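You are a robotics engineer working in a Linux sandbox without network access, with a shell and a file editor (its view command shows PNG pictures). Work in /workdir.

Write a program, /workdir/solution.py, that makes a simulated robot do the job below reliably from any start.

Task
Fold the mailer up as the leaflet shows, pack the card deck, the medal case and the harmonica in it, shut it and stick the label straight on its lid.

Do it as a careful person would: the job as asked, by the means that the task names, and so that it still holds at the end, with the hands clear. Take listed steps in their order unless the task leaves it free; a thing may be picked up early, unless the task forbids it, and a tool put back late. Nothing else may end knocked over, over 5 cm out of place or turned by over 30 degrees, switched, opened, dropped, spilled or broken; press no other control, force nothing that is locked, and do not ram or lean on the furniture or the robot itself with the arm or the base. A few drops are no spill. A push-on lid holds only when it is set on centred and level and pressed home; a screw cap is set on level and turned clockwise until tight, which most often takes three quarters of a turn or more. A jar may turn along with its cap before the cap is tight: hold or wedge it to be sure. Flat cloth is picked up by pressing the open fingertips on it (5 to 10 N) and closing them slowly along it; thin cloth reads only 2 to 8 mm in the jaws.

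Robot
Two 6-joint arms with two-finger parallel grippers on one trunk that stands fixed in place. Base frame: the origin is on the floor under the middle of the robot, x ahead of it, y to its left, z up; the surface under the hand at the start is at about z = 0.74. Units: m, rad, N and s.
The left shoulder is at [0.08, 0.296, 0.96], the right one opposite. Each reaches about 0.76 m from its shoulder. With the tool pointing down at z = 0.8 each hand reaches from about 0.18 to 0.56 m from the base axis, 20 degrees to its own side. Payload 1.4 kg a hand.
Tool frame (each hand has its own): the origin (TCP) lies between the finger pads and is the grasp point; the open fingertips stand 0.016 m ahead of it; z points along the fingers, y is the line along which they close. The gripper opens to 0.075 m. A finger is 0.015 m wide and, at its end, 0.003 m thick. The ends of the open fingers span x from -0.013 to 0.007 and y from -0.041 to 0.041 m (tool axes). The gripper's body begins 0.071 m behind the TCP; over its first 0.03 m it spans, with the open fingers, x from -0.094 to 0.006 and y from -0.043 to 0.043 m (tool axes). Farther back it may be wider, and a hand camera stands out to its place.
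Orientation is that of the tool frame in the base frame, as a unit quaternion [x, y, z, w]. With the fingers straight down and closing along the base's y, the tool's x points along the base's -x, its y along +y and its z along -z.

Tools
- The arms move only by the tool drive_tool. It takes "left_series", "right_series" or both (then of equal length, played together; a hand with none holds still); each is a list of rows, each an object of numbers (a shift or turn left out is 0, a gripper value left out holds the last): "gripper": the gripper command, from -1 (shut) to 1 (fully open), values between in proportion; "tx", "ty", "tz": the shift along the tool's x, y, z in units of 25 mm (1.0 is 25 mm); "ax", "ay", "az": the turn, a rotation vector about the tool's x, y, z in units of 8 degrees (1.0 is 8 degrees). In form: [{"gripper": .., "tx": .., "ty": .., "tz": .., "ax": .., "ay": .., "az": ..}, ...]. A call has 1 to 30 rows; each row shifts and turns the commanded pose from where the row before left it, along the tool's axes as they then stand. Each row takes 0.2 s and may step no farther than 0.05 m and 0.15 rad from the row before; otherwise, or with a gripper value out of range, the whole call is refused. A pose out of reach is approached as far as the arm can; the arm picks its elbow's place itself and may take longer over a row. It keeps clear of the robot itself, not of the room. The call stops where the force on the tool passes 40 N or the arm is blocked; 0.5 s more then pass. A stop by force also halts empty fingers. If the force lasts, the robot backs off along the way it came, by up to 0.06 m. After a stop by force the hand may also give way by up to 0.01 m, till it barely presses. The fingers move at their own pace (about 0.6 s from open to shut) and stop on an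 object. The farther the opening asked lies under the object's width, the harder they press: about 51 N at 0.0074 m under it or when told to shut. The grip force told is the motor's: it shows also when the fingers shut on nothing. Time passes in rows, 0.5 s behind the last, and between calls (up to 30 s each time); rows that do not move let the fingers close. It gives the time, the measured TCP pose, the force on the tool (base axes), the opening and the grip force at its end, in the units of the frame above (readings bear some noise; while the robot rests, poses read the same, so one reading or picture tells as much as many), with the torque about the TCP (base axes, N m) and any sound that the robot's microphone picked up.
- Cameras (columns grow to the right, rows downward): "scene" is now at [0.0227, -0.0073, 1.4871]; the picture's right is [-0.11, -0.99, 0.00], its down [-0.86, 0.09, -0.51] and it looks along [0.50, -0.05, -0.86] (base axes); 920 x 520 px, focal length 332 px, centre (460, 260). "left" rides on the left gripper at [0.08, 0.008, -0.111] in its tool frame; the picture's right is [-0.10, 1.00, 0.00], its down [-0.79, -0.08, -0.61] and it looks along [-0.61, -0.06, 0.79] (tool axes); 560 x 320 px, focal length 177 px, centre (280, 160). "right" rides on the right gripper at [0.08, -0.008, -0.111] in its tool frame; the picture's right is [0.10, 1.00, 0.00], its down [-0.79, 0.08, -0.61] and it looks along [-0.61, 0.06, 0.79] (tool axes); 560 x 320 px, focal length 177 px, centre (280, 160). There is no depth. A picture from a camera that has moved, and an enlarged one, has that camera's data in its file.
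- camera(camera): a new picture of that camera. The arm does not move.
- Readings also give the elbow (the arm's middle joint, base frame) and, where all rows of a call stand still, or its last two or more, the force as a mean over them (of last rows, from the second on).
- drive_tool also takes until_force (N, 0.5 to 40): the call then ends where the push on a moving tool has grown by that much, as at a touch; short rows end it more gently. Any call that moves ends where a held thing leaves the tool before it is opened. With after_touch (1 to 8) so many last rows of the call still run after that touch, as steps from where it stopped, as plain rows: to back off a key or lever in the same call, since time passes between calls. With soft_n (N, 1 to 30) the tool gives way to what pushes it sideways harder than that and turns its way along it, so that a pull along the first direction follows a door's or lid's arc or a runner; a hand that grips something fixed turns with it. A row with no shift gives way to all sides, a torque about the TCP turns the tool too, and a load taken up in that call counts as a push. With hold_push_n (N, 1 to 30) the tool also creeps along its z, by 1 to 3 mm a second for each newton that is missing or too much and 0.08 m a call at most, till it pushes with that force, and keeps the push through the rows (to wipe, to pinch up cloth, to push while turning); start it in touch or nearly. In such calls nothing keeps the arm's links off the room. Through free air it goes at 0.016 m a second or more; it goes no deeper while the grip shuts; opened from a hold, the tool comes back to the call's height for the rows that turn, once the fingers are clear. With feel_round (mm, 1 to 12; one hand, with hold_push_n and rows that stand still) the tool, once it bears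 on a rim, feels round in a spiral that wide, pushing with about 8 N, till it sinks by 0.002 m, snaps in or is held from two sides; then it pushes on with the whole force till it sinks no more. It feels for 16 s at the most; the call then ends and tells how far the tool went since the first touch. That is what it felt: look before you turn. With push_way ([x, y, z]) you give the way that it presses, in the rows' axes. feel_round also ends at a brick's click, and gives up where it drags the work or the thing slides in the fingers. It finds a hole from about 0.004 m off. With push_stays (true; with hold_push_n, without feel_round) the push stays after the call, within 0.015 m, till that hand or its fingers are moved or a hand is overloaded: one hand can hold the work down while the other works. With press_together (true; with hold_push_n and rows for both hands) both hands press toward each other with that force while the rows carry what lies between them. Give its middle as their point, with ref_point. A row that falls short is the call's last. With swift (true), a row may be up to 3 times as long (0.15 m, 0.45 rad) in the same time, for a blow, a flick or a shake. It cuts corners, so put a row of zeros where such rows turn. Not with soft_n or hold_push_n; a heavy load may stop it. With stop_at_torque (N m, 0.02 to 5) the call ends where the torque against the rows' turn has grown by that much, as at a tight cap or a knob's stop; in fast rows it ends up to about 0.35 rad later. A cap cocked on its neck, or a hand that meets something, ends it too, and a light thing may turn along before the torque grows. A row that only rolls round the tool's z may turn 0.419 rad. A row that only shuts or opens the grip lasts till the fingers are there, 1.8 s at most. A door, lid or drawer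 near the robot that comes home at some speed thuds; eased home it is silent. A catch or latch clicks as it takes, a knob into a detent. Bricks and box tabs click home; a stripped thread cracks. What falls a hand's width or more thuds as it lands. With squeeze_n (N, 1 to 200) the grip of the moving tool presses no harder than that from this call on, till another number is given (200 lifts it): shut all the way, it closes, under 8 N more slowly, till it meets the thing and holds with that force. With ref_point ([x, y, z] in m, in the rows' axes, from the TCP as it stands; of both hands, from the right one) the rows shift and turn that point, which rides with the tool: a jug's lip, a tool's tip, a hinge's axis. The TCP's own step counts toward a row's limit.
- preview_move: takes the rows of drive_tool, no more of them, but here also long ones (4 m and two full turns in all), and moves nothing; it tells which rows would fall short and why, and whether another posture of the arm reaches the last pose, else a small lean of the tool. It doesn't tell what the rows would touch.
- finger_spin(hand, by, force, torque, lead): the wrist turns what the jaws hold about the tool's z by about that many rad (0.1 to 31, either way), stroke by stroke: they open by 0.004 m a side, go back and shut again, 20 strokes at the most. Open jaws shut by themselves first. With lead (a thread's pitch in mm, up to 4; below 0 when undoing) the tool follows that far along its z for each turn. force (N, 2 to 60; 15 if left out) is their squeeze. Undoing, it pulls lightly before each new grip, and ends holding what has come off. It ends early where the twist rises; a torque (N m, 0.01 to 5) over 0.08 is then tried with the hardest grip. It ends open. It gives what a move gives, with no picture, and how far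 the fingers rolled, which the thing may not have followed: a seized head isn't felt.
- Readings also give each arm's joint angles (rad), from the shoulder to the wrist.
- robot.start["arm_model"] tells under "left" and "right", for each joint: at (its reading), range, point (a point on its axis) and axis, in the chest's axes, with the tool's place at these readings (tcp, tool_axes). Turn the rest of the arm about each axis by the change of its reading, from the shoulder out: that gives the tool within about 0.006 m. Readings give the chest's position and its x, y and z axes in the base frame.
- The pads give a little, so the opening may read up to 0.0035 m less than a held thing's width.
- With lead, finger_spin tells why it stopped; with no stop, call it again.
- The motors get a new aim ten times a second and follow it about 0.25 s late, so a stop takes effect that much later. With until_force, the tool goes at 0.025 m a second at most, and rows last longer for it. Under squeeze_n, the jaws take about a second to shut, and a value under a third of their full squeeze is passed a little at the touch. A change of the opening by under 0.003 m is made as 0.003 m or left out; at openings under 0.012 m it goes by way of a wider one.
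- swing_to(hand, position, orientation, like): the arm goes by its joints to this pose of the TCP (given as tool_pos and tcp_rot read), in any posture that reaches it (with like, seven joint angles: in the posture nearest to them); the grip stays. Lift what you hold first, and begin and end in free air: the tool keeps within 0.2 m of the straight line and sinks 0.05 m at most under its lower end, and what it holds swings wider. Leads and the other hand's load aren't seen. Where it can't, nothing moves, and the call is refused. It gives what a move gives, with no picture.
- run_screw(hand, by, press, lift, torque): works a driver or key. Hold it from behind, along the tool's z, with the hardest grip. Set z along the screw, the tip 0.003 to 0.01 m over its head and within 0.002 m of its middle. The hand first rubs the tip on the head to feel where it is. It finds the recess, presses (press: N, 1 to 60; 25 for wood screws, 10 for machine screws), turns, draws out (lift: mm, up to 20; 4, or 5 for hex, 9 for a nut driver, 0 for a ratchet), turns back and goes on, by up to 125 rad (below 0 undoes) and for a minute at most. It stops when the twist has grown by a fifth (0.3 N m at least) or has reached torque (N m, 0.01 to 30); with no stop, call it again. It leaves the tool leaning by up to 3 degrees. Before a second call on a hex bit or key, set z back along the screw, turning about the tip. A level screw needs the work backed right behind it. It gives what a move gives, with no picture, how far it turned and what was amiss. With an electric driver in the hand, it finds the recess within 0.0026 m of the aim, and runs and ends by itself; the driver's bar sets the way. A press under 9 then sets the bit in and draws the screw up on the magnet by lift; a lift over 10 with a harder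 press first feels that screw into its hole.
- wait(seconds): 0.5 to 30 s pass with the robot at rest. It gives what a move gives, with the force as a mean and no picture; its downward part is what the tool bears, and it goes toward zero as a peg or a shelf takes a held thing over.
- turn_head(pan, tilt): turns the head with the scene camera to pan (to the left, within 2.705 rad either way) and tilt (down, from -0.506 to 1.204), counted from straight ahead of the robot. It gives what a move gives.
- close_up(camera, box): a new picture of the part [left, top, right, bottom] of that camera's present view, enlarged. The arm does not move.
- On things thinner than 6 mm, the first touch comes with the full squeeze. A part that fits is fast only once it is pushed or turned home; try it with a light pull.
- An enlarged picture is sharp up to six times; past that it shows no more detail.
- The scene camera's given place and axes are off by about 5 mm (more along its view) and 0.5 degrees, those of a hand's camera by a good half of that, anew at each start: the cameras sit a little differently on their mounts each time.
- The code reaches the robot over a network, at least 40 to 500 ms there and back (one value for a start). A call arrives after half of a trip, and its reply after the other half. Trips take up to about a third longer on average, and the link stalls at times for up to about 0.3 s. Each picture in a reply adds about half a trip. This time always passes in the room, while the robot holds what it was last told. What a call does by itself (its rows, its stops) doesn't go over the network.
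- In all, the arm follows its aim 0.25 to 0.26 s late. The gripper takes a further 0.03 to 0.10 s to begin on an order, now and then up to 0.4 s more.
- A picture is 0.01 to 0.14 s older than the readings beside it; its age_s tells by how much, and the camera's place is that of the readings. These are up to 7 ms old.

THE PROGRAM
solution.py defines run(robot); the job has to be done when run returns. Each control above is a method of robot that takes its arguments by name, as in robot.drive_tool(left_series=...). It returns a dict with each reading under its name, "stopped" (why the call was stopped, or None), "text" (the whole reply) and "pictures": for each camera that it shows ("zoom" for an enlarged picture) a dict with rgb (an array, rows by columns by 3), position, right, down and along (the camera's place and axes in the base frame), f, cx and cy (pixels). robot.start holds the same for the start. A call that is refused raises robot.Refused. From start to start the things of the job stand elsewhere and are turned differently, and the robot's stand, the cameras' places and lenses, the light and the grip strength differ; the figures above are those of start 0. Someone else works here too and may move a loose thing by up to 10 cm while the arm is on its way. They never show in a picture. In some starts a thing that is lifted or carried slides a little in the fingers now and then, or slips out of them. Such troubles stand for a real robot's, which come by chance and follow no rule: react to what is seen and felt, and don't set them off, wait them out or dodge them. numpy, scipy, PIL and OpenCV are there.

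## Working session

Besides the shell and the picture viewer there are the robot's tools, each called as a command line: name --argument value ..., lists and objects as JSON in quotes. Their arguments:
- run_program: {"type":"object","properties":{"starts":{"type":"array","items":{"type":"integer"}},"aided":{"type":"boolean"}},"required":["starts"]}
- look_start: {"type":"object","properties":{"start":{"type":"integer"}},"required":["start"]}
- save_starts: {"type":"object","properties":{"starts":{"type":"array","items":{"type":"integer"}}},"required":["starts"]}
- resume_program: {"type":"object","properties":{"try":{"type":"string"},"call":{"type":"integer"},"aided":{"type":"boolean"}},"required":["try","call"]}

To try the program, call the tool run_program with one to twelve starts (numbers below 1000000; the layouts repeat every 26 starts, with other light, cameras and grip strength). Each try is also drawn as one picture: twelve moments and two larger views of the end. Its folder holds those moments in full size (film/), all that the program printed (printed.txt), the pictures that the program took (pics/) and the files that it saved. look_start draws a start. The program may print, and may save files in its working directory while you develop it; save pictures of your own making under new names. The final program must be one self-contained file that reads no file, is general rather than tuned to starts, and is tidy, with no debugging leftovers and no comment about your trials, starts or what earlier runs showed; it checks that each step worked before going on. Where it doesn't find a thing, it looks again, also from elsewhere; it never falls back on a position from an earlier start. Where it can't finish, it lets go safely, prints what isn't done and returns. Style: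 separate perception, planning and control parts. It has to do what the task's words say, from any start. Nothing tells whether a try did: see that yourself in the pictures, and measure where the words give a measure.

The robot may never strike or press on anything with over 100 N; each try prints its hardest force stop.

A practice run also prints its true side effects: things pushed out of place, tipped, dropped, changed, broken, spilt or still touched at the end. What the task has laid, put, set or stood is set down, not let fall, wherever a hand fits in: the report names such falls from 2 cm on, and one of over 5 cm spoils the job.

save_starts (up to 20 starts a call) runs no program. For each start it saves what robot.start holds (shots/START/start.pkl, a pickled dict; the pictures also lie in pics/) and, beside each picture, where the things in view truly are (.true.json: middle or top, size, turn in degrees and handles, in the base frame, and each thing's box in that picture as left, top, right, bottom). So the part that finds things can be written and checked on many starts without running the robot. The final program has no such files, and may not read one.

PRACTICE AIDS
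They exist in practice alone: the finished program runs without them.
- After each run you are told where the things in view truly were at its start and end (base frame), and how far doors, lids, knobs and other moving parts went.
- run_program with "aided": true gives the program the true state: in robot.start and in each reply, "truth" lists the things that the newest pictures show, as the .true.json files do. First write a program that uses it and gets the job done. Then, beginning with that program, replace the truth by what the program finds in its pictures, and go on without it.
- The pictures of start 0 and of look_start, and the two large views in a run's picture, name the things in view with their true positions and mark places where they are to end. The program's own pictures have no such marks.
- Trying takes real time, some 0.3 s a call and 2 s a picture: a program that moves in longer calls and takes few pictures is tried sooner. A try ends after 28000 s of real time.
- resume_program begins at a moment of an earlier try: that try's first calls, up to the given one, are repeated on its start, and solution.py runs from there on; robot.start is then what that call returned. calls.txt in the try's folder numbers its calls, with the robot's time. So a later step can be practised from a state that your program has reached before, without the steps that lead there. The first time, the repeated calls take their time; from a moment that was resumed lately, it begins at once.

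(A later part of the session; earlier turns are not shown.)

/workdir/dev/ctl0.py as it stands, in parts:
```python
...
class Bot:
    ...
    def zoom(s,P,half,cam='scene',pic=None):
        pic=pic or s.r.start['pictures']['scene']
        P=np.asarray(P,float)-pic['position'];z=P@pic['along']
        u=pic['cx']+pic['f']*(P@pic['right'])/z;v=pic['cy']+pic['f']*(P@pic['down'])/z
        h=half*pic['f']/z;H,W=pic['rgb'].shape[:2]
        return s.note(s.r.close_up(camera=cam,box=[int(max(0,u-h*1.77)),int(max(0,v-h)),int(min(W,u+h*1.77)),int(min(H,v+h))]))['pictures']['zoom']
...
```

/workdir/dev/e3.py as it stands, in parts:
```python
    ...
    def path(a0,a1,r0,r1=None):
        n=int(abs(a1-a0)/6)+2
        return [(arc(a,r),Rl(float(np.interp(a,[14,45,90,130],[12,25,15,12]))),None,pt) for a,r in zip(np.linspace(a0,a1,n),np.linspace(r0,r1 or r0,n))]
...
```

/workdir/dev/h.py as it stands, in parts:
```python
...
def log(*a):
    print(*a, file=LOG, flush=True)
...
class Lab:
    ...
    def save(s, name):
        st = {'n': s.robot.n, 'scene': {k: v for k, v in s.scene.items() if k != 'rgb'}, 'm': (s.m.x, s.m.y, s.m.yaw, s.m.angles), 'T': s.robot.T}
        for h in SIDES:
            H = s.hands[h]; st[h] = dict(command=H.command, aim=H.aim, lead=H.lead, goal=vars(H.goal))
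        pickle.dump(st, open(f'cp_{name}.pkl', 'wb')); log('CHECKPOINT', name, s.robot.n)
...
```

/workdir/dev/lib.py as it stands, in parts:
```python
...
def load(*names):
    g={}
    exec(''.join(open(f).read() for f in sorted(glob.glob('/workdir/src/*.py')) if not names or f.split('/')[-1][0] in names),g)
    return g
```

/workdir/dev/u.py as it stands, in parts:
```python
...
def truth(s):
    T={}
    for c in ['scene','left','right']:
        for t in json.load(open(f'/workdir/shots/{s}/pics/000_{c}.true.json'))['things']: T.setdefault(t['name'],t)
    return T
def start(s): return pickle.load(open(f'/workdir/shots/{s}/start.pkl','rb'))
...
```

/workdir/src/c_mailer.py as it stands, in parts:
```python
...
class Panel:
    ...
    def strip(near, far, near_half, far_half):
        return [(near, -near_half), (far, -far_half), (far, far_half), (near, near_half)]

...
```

View /workdir/dev/t.png

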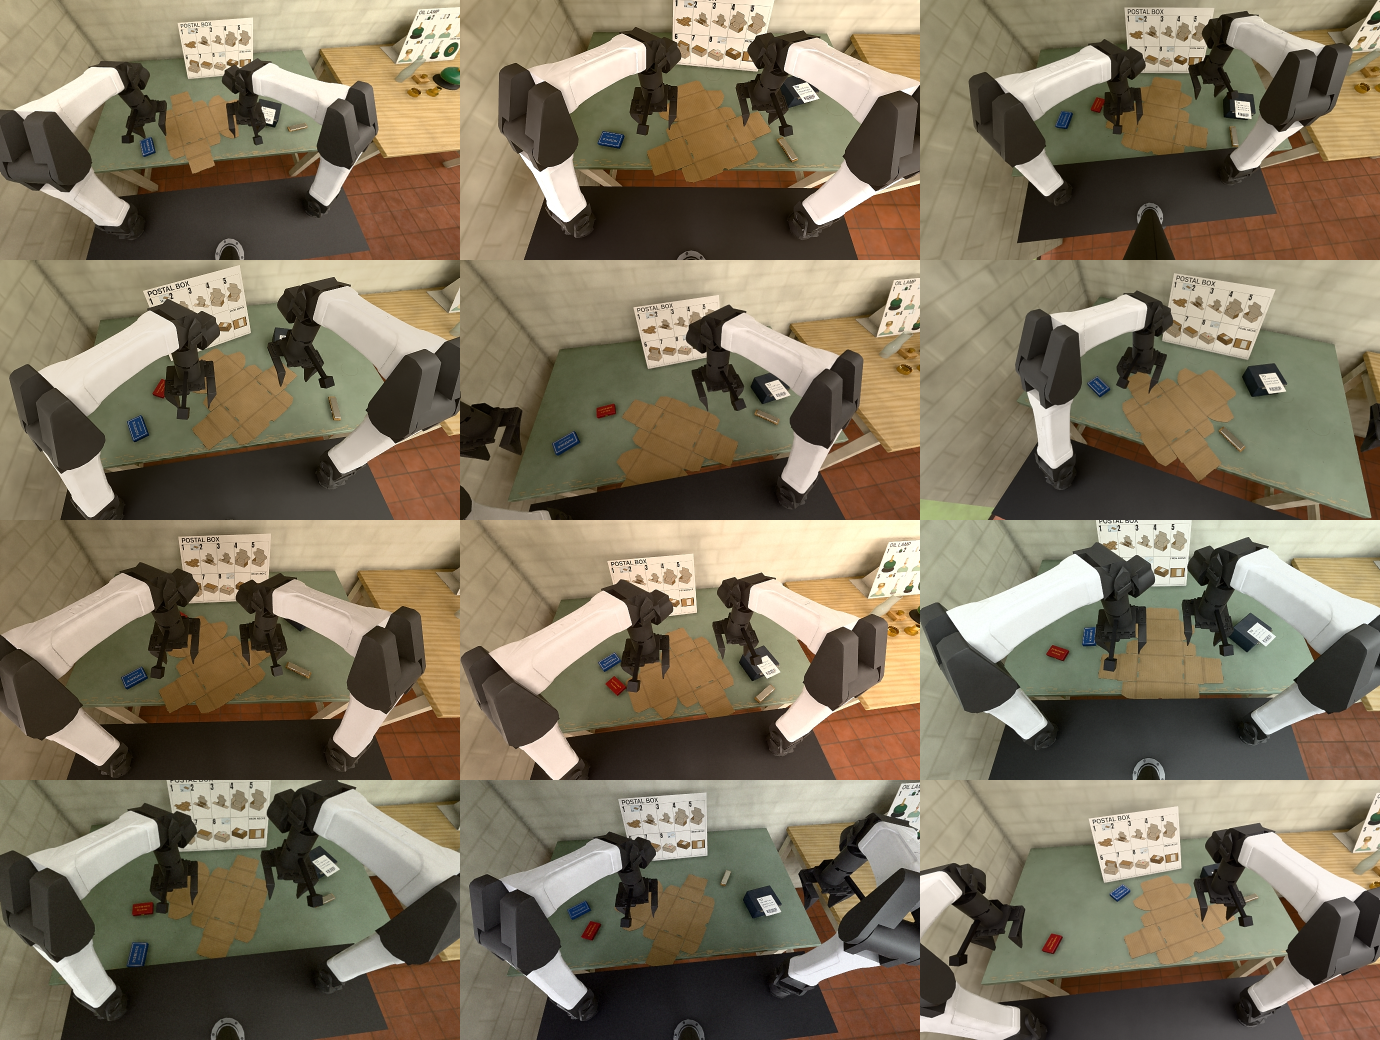

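```bash
cd /workdir && cat dev/lay.py | cut -c1-240 | head -30; python3 -c "
import sys; sys.path.insert(0,'dev'); import u, cv2, numpy as np
for S in range(26):
    T=u.truth(S); f=lambda n:'%5.2f %5.2f %4d'%(*(T[n].get('centre') or T[n].get('top'))[:2],T[n]['yaw']) if n in T else '       -        '
    st=u.start(S)
    print('%2d'%S,*[f(n)+' |' for n in ('mailer inside','card deck','medal case','harmonica','label')], np.round(st['head pan, tilt'],2), np.round(st['pictures']['scene']['position'],2))
"; ls runs/*/pics/*.true.json | wc -l; for d in runs/*; do echo -n "$(basename $d):$(ls $d/pics | grep -c png) "; done
```

```text
import sys;sys.path.insert(0,'/workdir/dev')
from u import *
from cal0 import OUT
ims=[]
for s in range(26):
    T=truth(s);p=start(s)['pictures']['scene']
    res=.004
    xs=np.arange(.95,0,-res);ys=np.arange(.7,-.7,-res);Y,X=np.meshgrid(ys,xs)
    uv=proj(p,np.stack([X,Y,X*0+.74],-1)).astype(np.float32)-.5
    im=cv2.remap(p['rgb'],uv[...,0],uv[...,1],cv2.INTER_LINEAR)
    im=(255*(im/255.)**.7).astype(np.uint8)
    px=lambda P:np.stack([(.7-P[:,1])/res,(.95-P[:,0])/res],1).astype(np.int32)
    def poly(P,t,c):
        a=np.radians(t['yaw']);R=np.array([[np.cos(a),-np.sin(a)],[np.sin(a),np.cos(a)]]);cv2.polylines(im,[px(P@R.T+t['centre'][:2])],True,c,1)
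    poly(OUT,T['mailer'],(255,255,0))
    for n,c in(('card deck',(0,100,255)),('medal case',(255,0,0)),('harmonica',(255,255,255)),('label feeder',(255,0,255))):
        if n in T: poly(np.array([[1,1],[1,-1],[-1,-1],[-1,1]])*np.array(T[n]['size'][:2])/2,T[n],c)
    for y in(.3,-.3): cv2.circle(im,tuple(int(v) for v in px(np.array([[.06,y]]))[0]),int(.5/res),(0,255,255),1)
    cv2.putText(im,f"{s} yaw{T['mailer']['yaw']:.0f}",(4,16),0,.55,(255,255,255),2);ims.append(im)
while len(ims)%5: ims.append(ims[0]*0)
save('/workdir/dev/t.png',np.vstack([np.hstack(ims[i:i+5]) for i in range(0,len(ims),5)]))
 0  0.51  0.15 -164 |  0.41  0.36 -161 |  0.61  0.40  -10 |  0.44 -0.41  -82 |  0.49 -0.24 -114 | [-0.11  1.04] [ 0.02 -0.01  1.49]
 1  0.41 -0.02  -50 |  0.52  0.40 -108 |  0.64  0.28  101 |  0.35 -0.29  -45 |  0.46 -0.36  -73 | [-0.02  1.05] [ 0.02 -0.    1.49]
 2  0.38 -0.07  -68 |  0.37  0.32   80 |  0.56  0.20   -4 |  0.34 -0.37 -158 |  0.56 -0.47  -71 | [0.   1.07] [0.02 0.   1.49]
 3  0.33 -0.07 -108 |  0.41  0.39  166 |  0.49  0.22  -22 |  0.24 -0.43  170 |  0.35 -0.48 -103 | [-0.11  1.17] [ 0.01 -0.01  1.48]
 4  0.27 -0.22 -108 |  0.49  0.13 -155 |  0.26  0.17   31 |  0.35 -0.52 -121 |  0.48 -0.51  -87 | [-0.23  1.08] [ 0.02 -0.02  1.48]
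 5  0.40 -0.14  -57 |  0.33  0.30   21 |  0.50  0.21  -28 |  0.30 -0.48  169 |  0.61 -0.36 -108 | [-0.14  1.03] [ 0.02 -0.01  1.49]
 6  0.43  0.12 -141 |  0.48  0.39   -5 |  0.28  0.30 -149 |  0.31 -0.38  -93 |  0.46 -0.32  -88 | [-0.02  1.11] [ 0.02 -0.    1.48]
 7  0.37 -0.01   56 |  0.39  0.44  118 |  0.51  0.29  -82 |  0.36 -0.41 -129 |  0.45 -0.47  -80 | [-0.17  0.95] [ 0.03 -0.01  1.49]
 8  0.44  0.10  129 |  0.43  0.48  -61 |  0.42  0.33  180 |  0.36 -0.33   55 |  0.57 -0.25  -86 | [0.22 1.13] [0.01 0.01 1.48]
 9  0.39  0.08 -128 |  0.43  0.40 -117 |  0.62  0.30  122 |  0.37 -0.17 -123 |  0.62 -0.27  -63 | [0.33 0.99] [0.02 0.02 1.49]
10  0.32  0.14 -116 |  0.24  0.38  -27 |  0.51  0.39  -79 |  0.34 -0.23   99 |  0.45 -0.20 -107 | [0.35 1.03] [0.02 0.02 1.49]
11  0.40  0.03  -59 |  0.37  0.38  123 |  0.69  0.24   52 |  0.39 -0.29 -121 |  0.63 -0.39  -52 | [-0.02  1.01] [ 0.02 -0.    1.49]
12  0.41  0.03  -87 |  0.47  0.44 -139 |  0.60  0.33 -174 |  0.30 -0.27 -151 |  0.52 -0.32  -88 | [0.05 1.07] [0.02 0.   1.48]
13  0.42  0.13 -144 |  0.29  0.34   21 |  0.39  0.48 -148 |  0.38 -0.33 -113 |  0.49 -0.30  -92 | [0.17 1.09] [0.02 0.01 1.48]
14  0.39 -0.00 -111 |  0.55  0.35 -173 |  0.43  0.30 -116 |  0.40 -0.30   69 |  0.62 -0.43  -86 | [-0.09  1.  ] [ 0.03 -0.01  1.49]
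15  0.41 -0.07   63 |  0.29  0.42  114 |  0.65  0.24  -25 |  0.24 -0.35   91 |  0.41 -0.37 -105 | [0.29 1.2 ] [0.01 0.02 1.48]
16  0.42 -0.09   19 |  0.50  0.30  123 |  0.37  0.26 -137 |  0.26 -0.37  -60 |  0.35 -0.39  -72 | [-0.12  0.98] [ 0.03 -0.01  1.49]
17  0.46 -0.08   29 |  0.53  0.36  -14 |  0.40  0.33  162 |  0.44 -0.49   -6 |  0.48 -0.35  -61 | [-0.12  1.04] [ 0.02 -0.01  1.49]
18  0.32 -0.05  -93 |  0.47  0.26 -178 |  0.39  0.38 -110 |  0.60 -0.23 -115 |  0.43 -0.46  -50 | [-0.    1.09] [ 0.02 -0.    1.48]
19  0.41  0.08 -134 |  0.31  0.28  -95 |  0.38  0.45   -8 |  0.25 -0.30  162 |  0.57 -0.34  -52 | [0.06 1.09] [0.02 0.   1.48]
20  0.42 -0.06  -25 |  0.23  0.30   -8 |  0.42  0.29  -88 |  0.38 -0.45  109 |  0.51 -0.47  -63 | [-0.11  1.12] [ 0.02 -0.01  1.48]
21  0.46  0.10  -49 |  0.37  0.54  -80 |  0.52  0.43  175 |  0.35 -0.31  -46 |  0.62 -0.18  -99 | [0.19 0.99] [0.02 0.01 1.49]
22  0.41  0.00  -27 |  0.48  0.47  120 |  0.37  0.39  160 |  0.60 -0.26  151 |  0.38 -0.39  -79 | [-0.1   1.06] [ 0.02 -0.01  1.49]
23  0.39  0.04  -49 |  0.29  0.30   61 |  0.50  0.36 -169 |  0.33 -0.45  170 |  0.60 -0.34 -126 | [-0.02  1.07] [ 0.02 -0.    1.49]
24  0.43 -0.19  -74 |  0.64  0.07  131 |  0.40  0.36  161 |  0.54 -0.54  106 |  0.63 -0.42  -78 | [-0.1   0.97] [ 0.03 -0.01  1.49]
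25  0.49  0.09  -56 |  0.57  0.43  -10 |  0.40  0.40  145 |  0.42 -0.45  166 |  0.39 -0.28  -92 | [-0.06  0.88] [ 0.03 -0.    1.5 ]
0
003_start1:11 004_start1:9 005_start12:39 006_start12:16 007_start12:16 008_start12:12 009_start12:18 010_start12:7 011_start12:3 012_start12:10 013_start12:20 014_start12:24 015_start12:5 016_start12:15 017_start12:25 018_start12:15 019_start12:18 020_start12:19 021_start12:24 022_start12:8 023_start12:5 024_start12:11 025_start12:11 026_start12:5 027_start12:19 028_start12:4 029_start12:0 030_start12:11 031_start12:20 032_start12:13 033_start12:12 034_start12:11 035_start12:24 036_start12:3 037_start12:3 038_start12:5 039_start12:16 040_start12:7 041_start12:10 042_start12:10 043_start12:10 044_start12:9 045_start12:10 046_start12:9 047_start12:9 048_start12:12 049_start12:12 050_start12:9 051_start12:13 052_start12:2 053_start12:10 054_start12:6 055_start12:11 056_start12:6 057_start12:6 058_start12:10 059_start12:5 060_start12:11 061_start12:8 062_start12:9 ls: cannot access 'runs/*/pics/*.true.json': No such file or directory
ls: cannot access 'runs/029_start12/pics': No such file or directory
```

```bash
cd /workdir && python3 dev/lay.py 2>&1 | tail -1; cd dev; python3 -c "
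import cv2; im=cv2.imread('t.png'); print(im.shape); cv2.imwrite('t.png',cv2.resize(im,None,fx=.8,fy=.8,interpolation=cv2.INTER_AREA))"; cd ..; ls runs/055_start12/pics | head -8; cat runs/055_start12/pics/$(ls runs/055_start12/pics | grep zoom.json | tail -1); grep LOOK runs/055_start12/log.txt | head -3; head -5 runs/055_start12/calls.txt; tail -5 runs/055_start12/calls.txt; cat shots/12/pics/000_scene.true.json | head -c 900
```

```text
(1428, 1750, 3)
421_zoom.json
421_zoom.png
427_zoom.json
427_zoom.png
429_zoom.json
429_zoom.png
431_zoom.json
431_zoom.png
{"position": [0.0205, 0.0034, 1.4848], "right": [0.0513, -0.9987, 0.0], "down": [-0.8774, -0.0451, -0.4776], "along": [0.4769, 0.0245, -0.8786], "f": 2572.6, "cx": 391.9, "cy": 272.4, "age_s": 0.043}  LOOK 353  0.386 0.001 -90.0 tilt 0 {'FW?': 90.0, 'BW': 90.4, 'LID': -11.7, 'TF': 68.7, 'LFE?': 89.5, 'LBE?': 89.5, 'LLW': 99.4, 'LOW': 89.6, 'LWT': 90.6, 'LIW': 88.8, 'RFE?': 89.5, 'RBE?': 89.5, 'RLW': 98.3, 'ROW': 89.6, 'RWT': 93.2, 'RIW': 86.2}
  LOOK 355  0.386 0.001 -90.0 tilt 0 {'FW?': 90.0, 'BW': 91.2, 'LID': 21.1, 'TF': 82.2, 'LFE?': 89.5, 'LBE?': 89.5, 'LLW': 98.4, 'LOW': 89.6, 'LWT': 90.6, 'LIW': 88.8, 'RFE?': 89.5, 'RBE?': 89.5, 'RLW': 98.3, 'ROW': 89.6, 'RWT': 93.2, 'RIW': 86.2}
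  LOOK 357  0.386 0.001 -90.0 tilt 0 {'FW?': 90.0, 'BW': 91.2, 'LID': 56.9, 'TF': 83.3, 'LFE?': 89.5, 'LBE?': 89.5, 'LLW': 98.6, 'LOW': 89.6, 'LWT': 90.6, 'LIW': 88.8, 'RFE?': 89.5, 'RBE?': 89.5, 'RLW': 95.9, 'ROW': 89.6, 'RWT': 93.2, 'RIW': 86.2}
1 2.1 s drive_tool
2 5.2 s drive_tool
3 8.7 s drive_tool
4 11.2 s drive_tool
5 13.7 s drive_tool
370 958.6 s close_up
371 960.6 s drive_tool
372 960.8 s close_up
373 964.0 s drive_tool
374 964.3 s close_up
{"time_s": 0.0, "things": [{"name": "mailer", "centre": [0.41, 0.033, 0.741], "size": [0.196, 0.118, 0.003], "yaw": -87.0, "tilt": 0, "foot_top_z": [0.74, 0.743], "box": [406, 237, 506, 290]}, {"name": "card deck", "centre": [0.47, 0.441, 0.748], "size": [0.088, 0.056, 0.017], "yaw": -139.0, "tilt": 0, "foot_top_z": [0.74, 0.757], "box": [242, 204, 282, 250]}, {"name": "mailer inside", "top": [0.414, 0.033, 0.743], "size": [0.152, 0.091], "yaw": -87.0}, {"name": "medal case", "centre": [0.597, 0.334, 0.748], "size": [0.08, 0.05, 0.017], "yaw": -174.0, "tilt": 0, "foot_top_z": [0.74, 0.757]}, {"name": "harmonica", "centre": [0.296, -0.266, 0.748], "size": [0.102, 0.027, 0.017], "yaw": -151.0, "tilt": 0, "foot_top_z": [0.74, 0.757], "box": [592, 297, 637, 351]}, {"name": "label", "centre": [0.524, -0.319, 0.815], "size": [0.07, 0.09, 0.0], "yaw": -88.0, "tilt": 0, "foot_top_z": [0.814, 0.8
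```

View /workdir/dev/t.png

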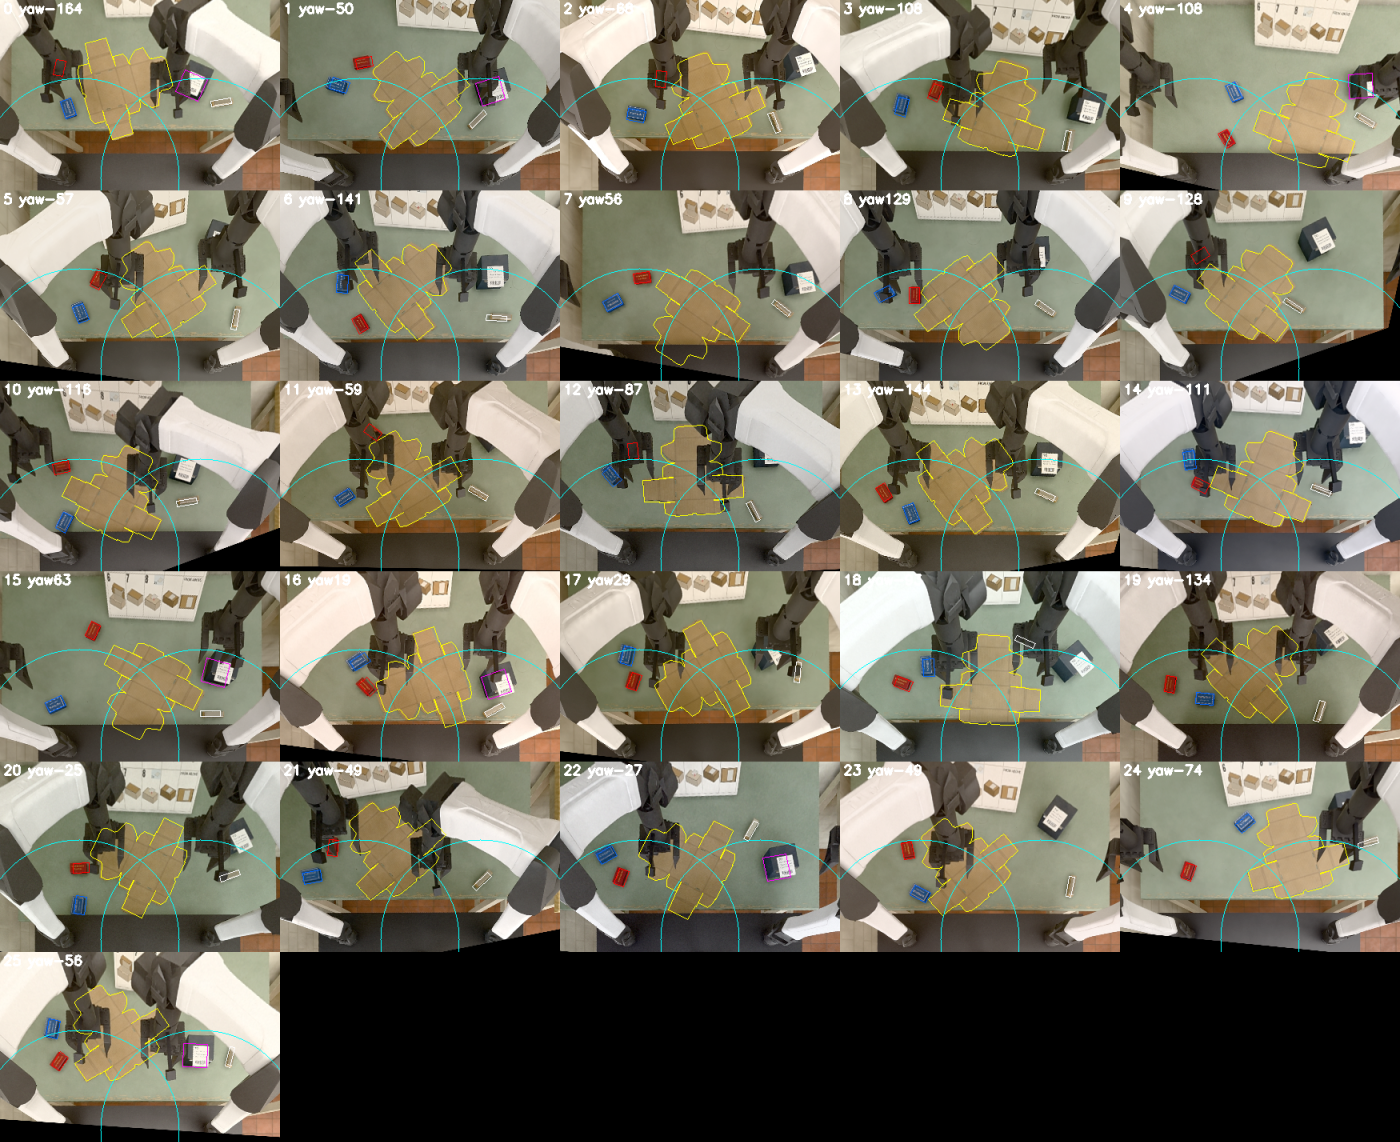

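```bash
cd /workdir && cat > dev/ds.py <<'EOF'
"""Pairs of (zoom picture, true mailer state) from old runs."""
import glob,re,json,os,pickle
SH={'FW':'front wall','BW':'back wall','LID':'lid','TF':'tuck flap'}
for s,S in (('L','left'),('R','right')):
    for k,n in (('FE','front ear'),('BE','back ear'),('LW','lid wing'),('OW','outer wall'),('WT','wall top'),('IW','inner wall')): SH[s+k]=S+' '+n
out=[]
for d in sorted(glob.glob('/workdir/runs/0[2-6]*')):
    if not os.path.exists(d+'/log.txt'): continue
    L=[l for l in open(d+'/log.txt') if 'LOOK' in l and '{' in l]
    Z=[f for f in sorted(glob.glob(d+'/pics/*zoom.json')) if json.load(open(f))['f']<5000 and json.load(open(f))['position'][2]>1.4]
    if len(Z)==len(L)+1: Z=Z[1:]
    print(d[-11:],len(L),len(Z),end=' | ')
    if len(Z)!=len(L): continue
    for l,z in zip(L,Z):
        x,y,yaw,t=re.search(r'(\S+) (\S+) (\S+) tilt (\S+)',l).groups();a=eval(l[l.index('{'):])
        out.append(dict(pic=z,x=float(x),y=float(y),yaw=float(yaw),tilt=t,angles={SH[k.strip('?')]:v for k,v in a.items()},sure=[SH[k] for k in a if '?' not in k]))
pickle.dump(out,open('/workdir/dev/ds.pkl','wb'));print(len(out))
EOF
python3 dev/ds.py; python3 -c "
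import pickle,cv2,numpy as np
D=pickle.load(open('/workdir/dev/ds.pkl','rb'))
pick=[d for d in D if any(k in d['pic'] for k in ('033_','036_','048_','051_','055_','058_'))][::7][:6]
ims=[cv2.resize(cv2.imread(d['pic'][:-4]+'png'),(700,396),interpolation=cv2.INTER_AREA) for d in pick]
print([d['pic'][14:] for d in pick])
cv2.imwrite('/workdir/dev/t.png',np.vstack([np.hstack(ims[i:i+2]) for i in range(0,len(ims)-1,2)]))"
```

```text
020_start12 11 11 | 021_start12 12 12 | 022_start12 7 7 | 023_start12 3 3 | 024_start12 10 10 | 025_start12 2 2 | 026_start12 4 4 | 027_start12 18 18 | 028_start12 3 3 | 030_start12 7 7 | 031_start12 10 10 | 032_start12 13 13 | 033_start12 12 12 | 034_start12 10 10 | 035_start12 23 23 | 036_start12 2 2 | 037_start12 2 2 | 038_start12 4 4 | 039_start12 15 15 | 040_start12 7 7 | 041_start12 9 9 | 042_start12 9 9 | 043_start12 9 9 | 044_start12 8 8 | 045_start12 9 9 | 046_start12 8 8 | 047_start12 8 8 | 048_start12 11 11 | 049_start12 11 11 | 050_start12 8 8 | 051_start12 12 12 | 052_start12 1 1 | 053_start12 9 9 | 054_start12 6 6 | 055_start12 10 10 | 056_start12 6 6 | 057_start12 6 6 | 058_start12 10 10 | 059_start12 0 2 | 060_start12 0 7 | 061_start12 1 1 | 062_start12 1 1 | 327
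['020_start12/pics/051_zoom.json', '023_start12/pics/033_zoom.json', '033_start12/pics/080_zoom.json', '033_start12/pics/120_zoom.json', '048_start12/pics/293_zoom.json', '051_start12/pics/326_zoom.json']
```

View /workdir/dev/t.png

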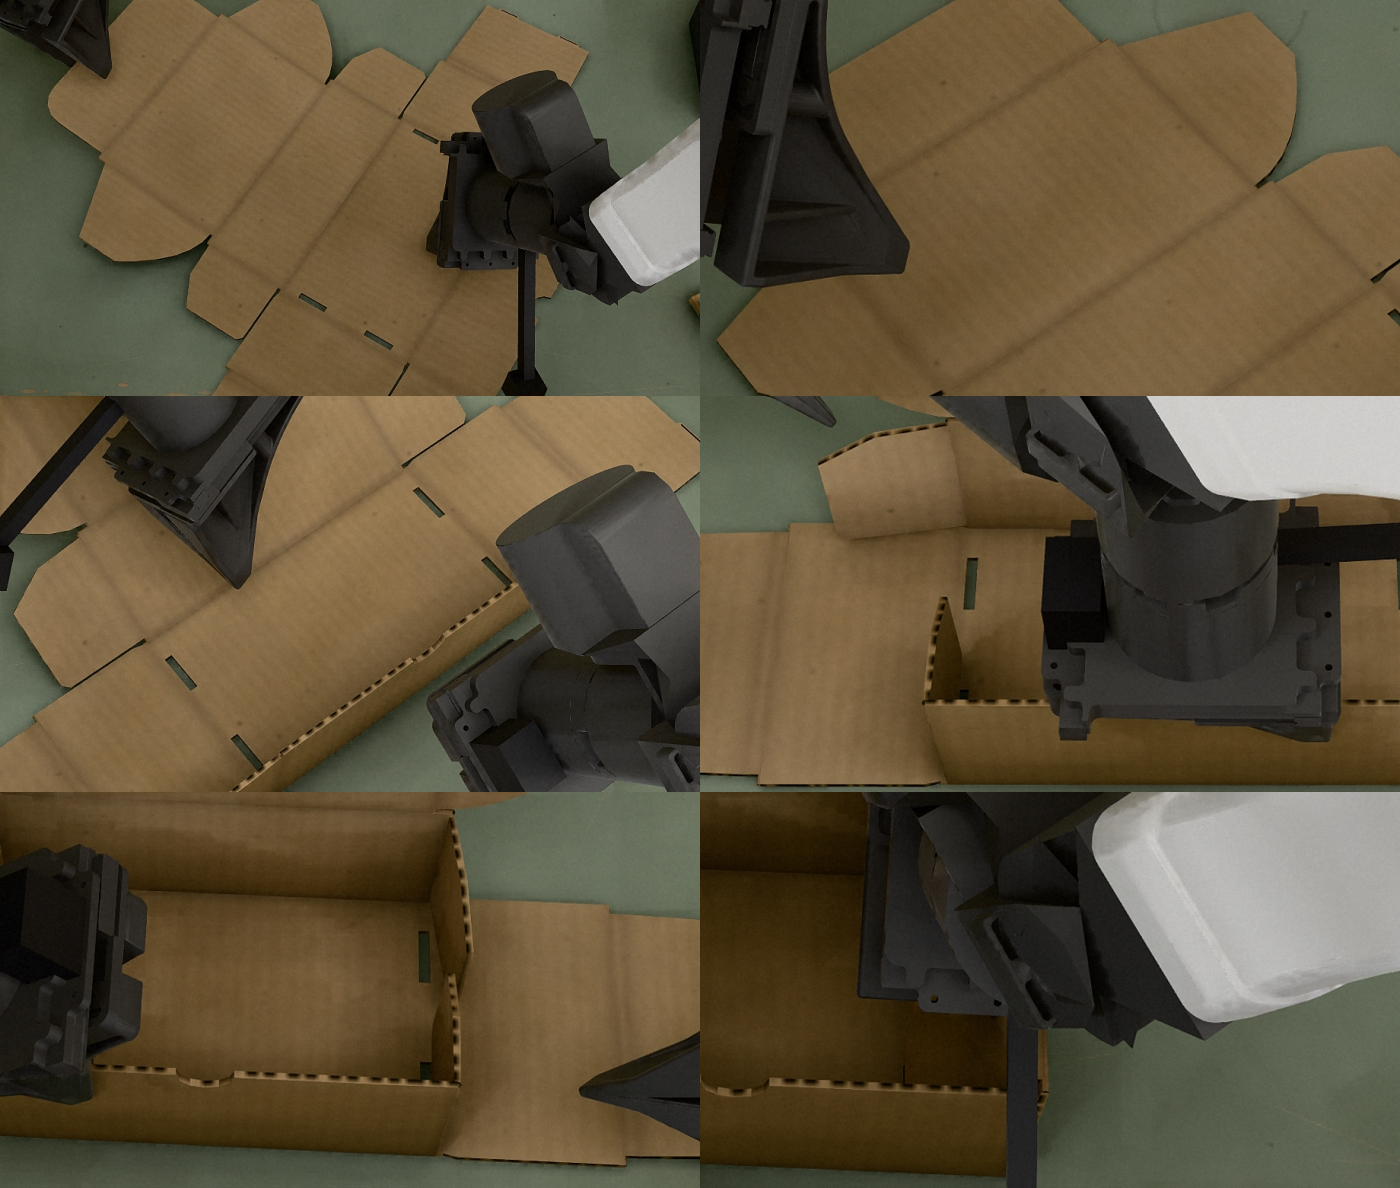

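```bash
cd /workdir && cat > dev/col.py <<'EOF'
import sys; sys.path.insert(0,'/workdir/dev'); import u, cv2, numpy as np
def feats(im):
    L=np.log(cv2.GaussianBlur(im.astype(np.float32),(0,0),1)+6); return np.dstack([L[...,0]-L[...,1],L[...,2]-L[...,1],L[...,1]])
big=np.zeros((800,1400,3),np.uint8)
for S in range(26):
    st=u.start(S);T=u.truth(S);row=''
    for k,c in enumerate(('scene','left','right')):
        p=st['pictures'][c];p={k_:(np.array(v,float) if isinstance(v,list) else v) for k_,v in p.items()};F=feats(p['rgb'])
        H,xe,ye=np.histogram2d(F[...,0].ravel(),F[...,1].ravel(),[np.arange(-.6,1.2,.02),np.arange(-1.4,.8,.02)]);H=cv2.GaussianBlur(H,(0,0),1.5)
        X,Y=np.meshgrid(xe[:-1]+.01,ye[:-1]+.01,indexing='ij');i=np.unravel_index((H*(X+Y<-.22)*(X-Y<.3)*(X<.05)).argmax(),H.shape);t=np.array([X[i],Y[i]])
        m=np.linalg.norm(F[...,:2]-t,axis=-1)<.05
        if S%4==0: row+=' %s t(%.2f %.2f L%.1f)'%(c[0],*t,np.median(F[...,2][m]))
        d=(F[::4,::4,:2]-t).reshape(-1,2);px=(np.c_[d[:,0]*400+200+(700 if k else 0)-60,-d[:,1]*400+300]).astype(int);ok=(px[:,0]>=0)&(px[:,0]<1400)&(px[:,1]>=0)&(px[:,1]<800)
        big[px[ok,1],px[ok,0]]=np.clip(p['rgb'][::4,::4].reshape(-1,3)[ok].astype(int)*1.2+25,0,255)
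    if row: print(S,row)
for x0 in(140,840):
    for a in np.arange(-.2,1.3,.2): cv2.line(big,(int(x0+a*400),0),(int(x0+a*400),10),(255,255,0));cv2.putText(big,'%.1f'%a,(int(x0+a*400)-10,24),0,.4,(255,255,0))
for a in np.arange(-1.2,.7,.2): cv2.putText(big,'%.1f'%a,(0,int(300-a*400)+4),0,.4,(255,255,0))
u.save('/workdir/dev/t.png',big)
EOF
python3 dev/col.py
```

```text
0  s t(-0.03 -0.25 L4.9) l t(-0.03 -0.33 L3.1) r t(-0.05 -0.23 L4.9)
4  s t(-0.03 -0.23 L5.0) l t(-0.03 -0.21 L5.0) r t(-0.05 -0.19 L5.1)
8  s t(-0.07 -0.21 L4.8) l t(-0.09 -0.23 L4.8) r t(-0.11 -0.19 L4.8)
12  s t(-0.07 -0.21 L4.6) l t(-0.09 -0.19 L4.8) r t(-0.07 -0.19 L4.9)
16  s t(0.01 -0.27 L4.8) l t(-0.05 -0.25 L4.9) r t(-0.05 -0.23 L4.8)
20  s t(0.01 -0.25 L4.8) l t(0.03 -0.27 L4.9) r t(-0.01 -0.25 L4.9)
24  s t(-0.07 -0.17 L5.0) l t(-0.07 -0.17 L5.2) r t(-0.07 -0.17 L5.1)
```

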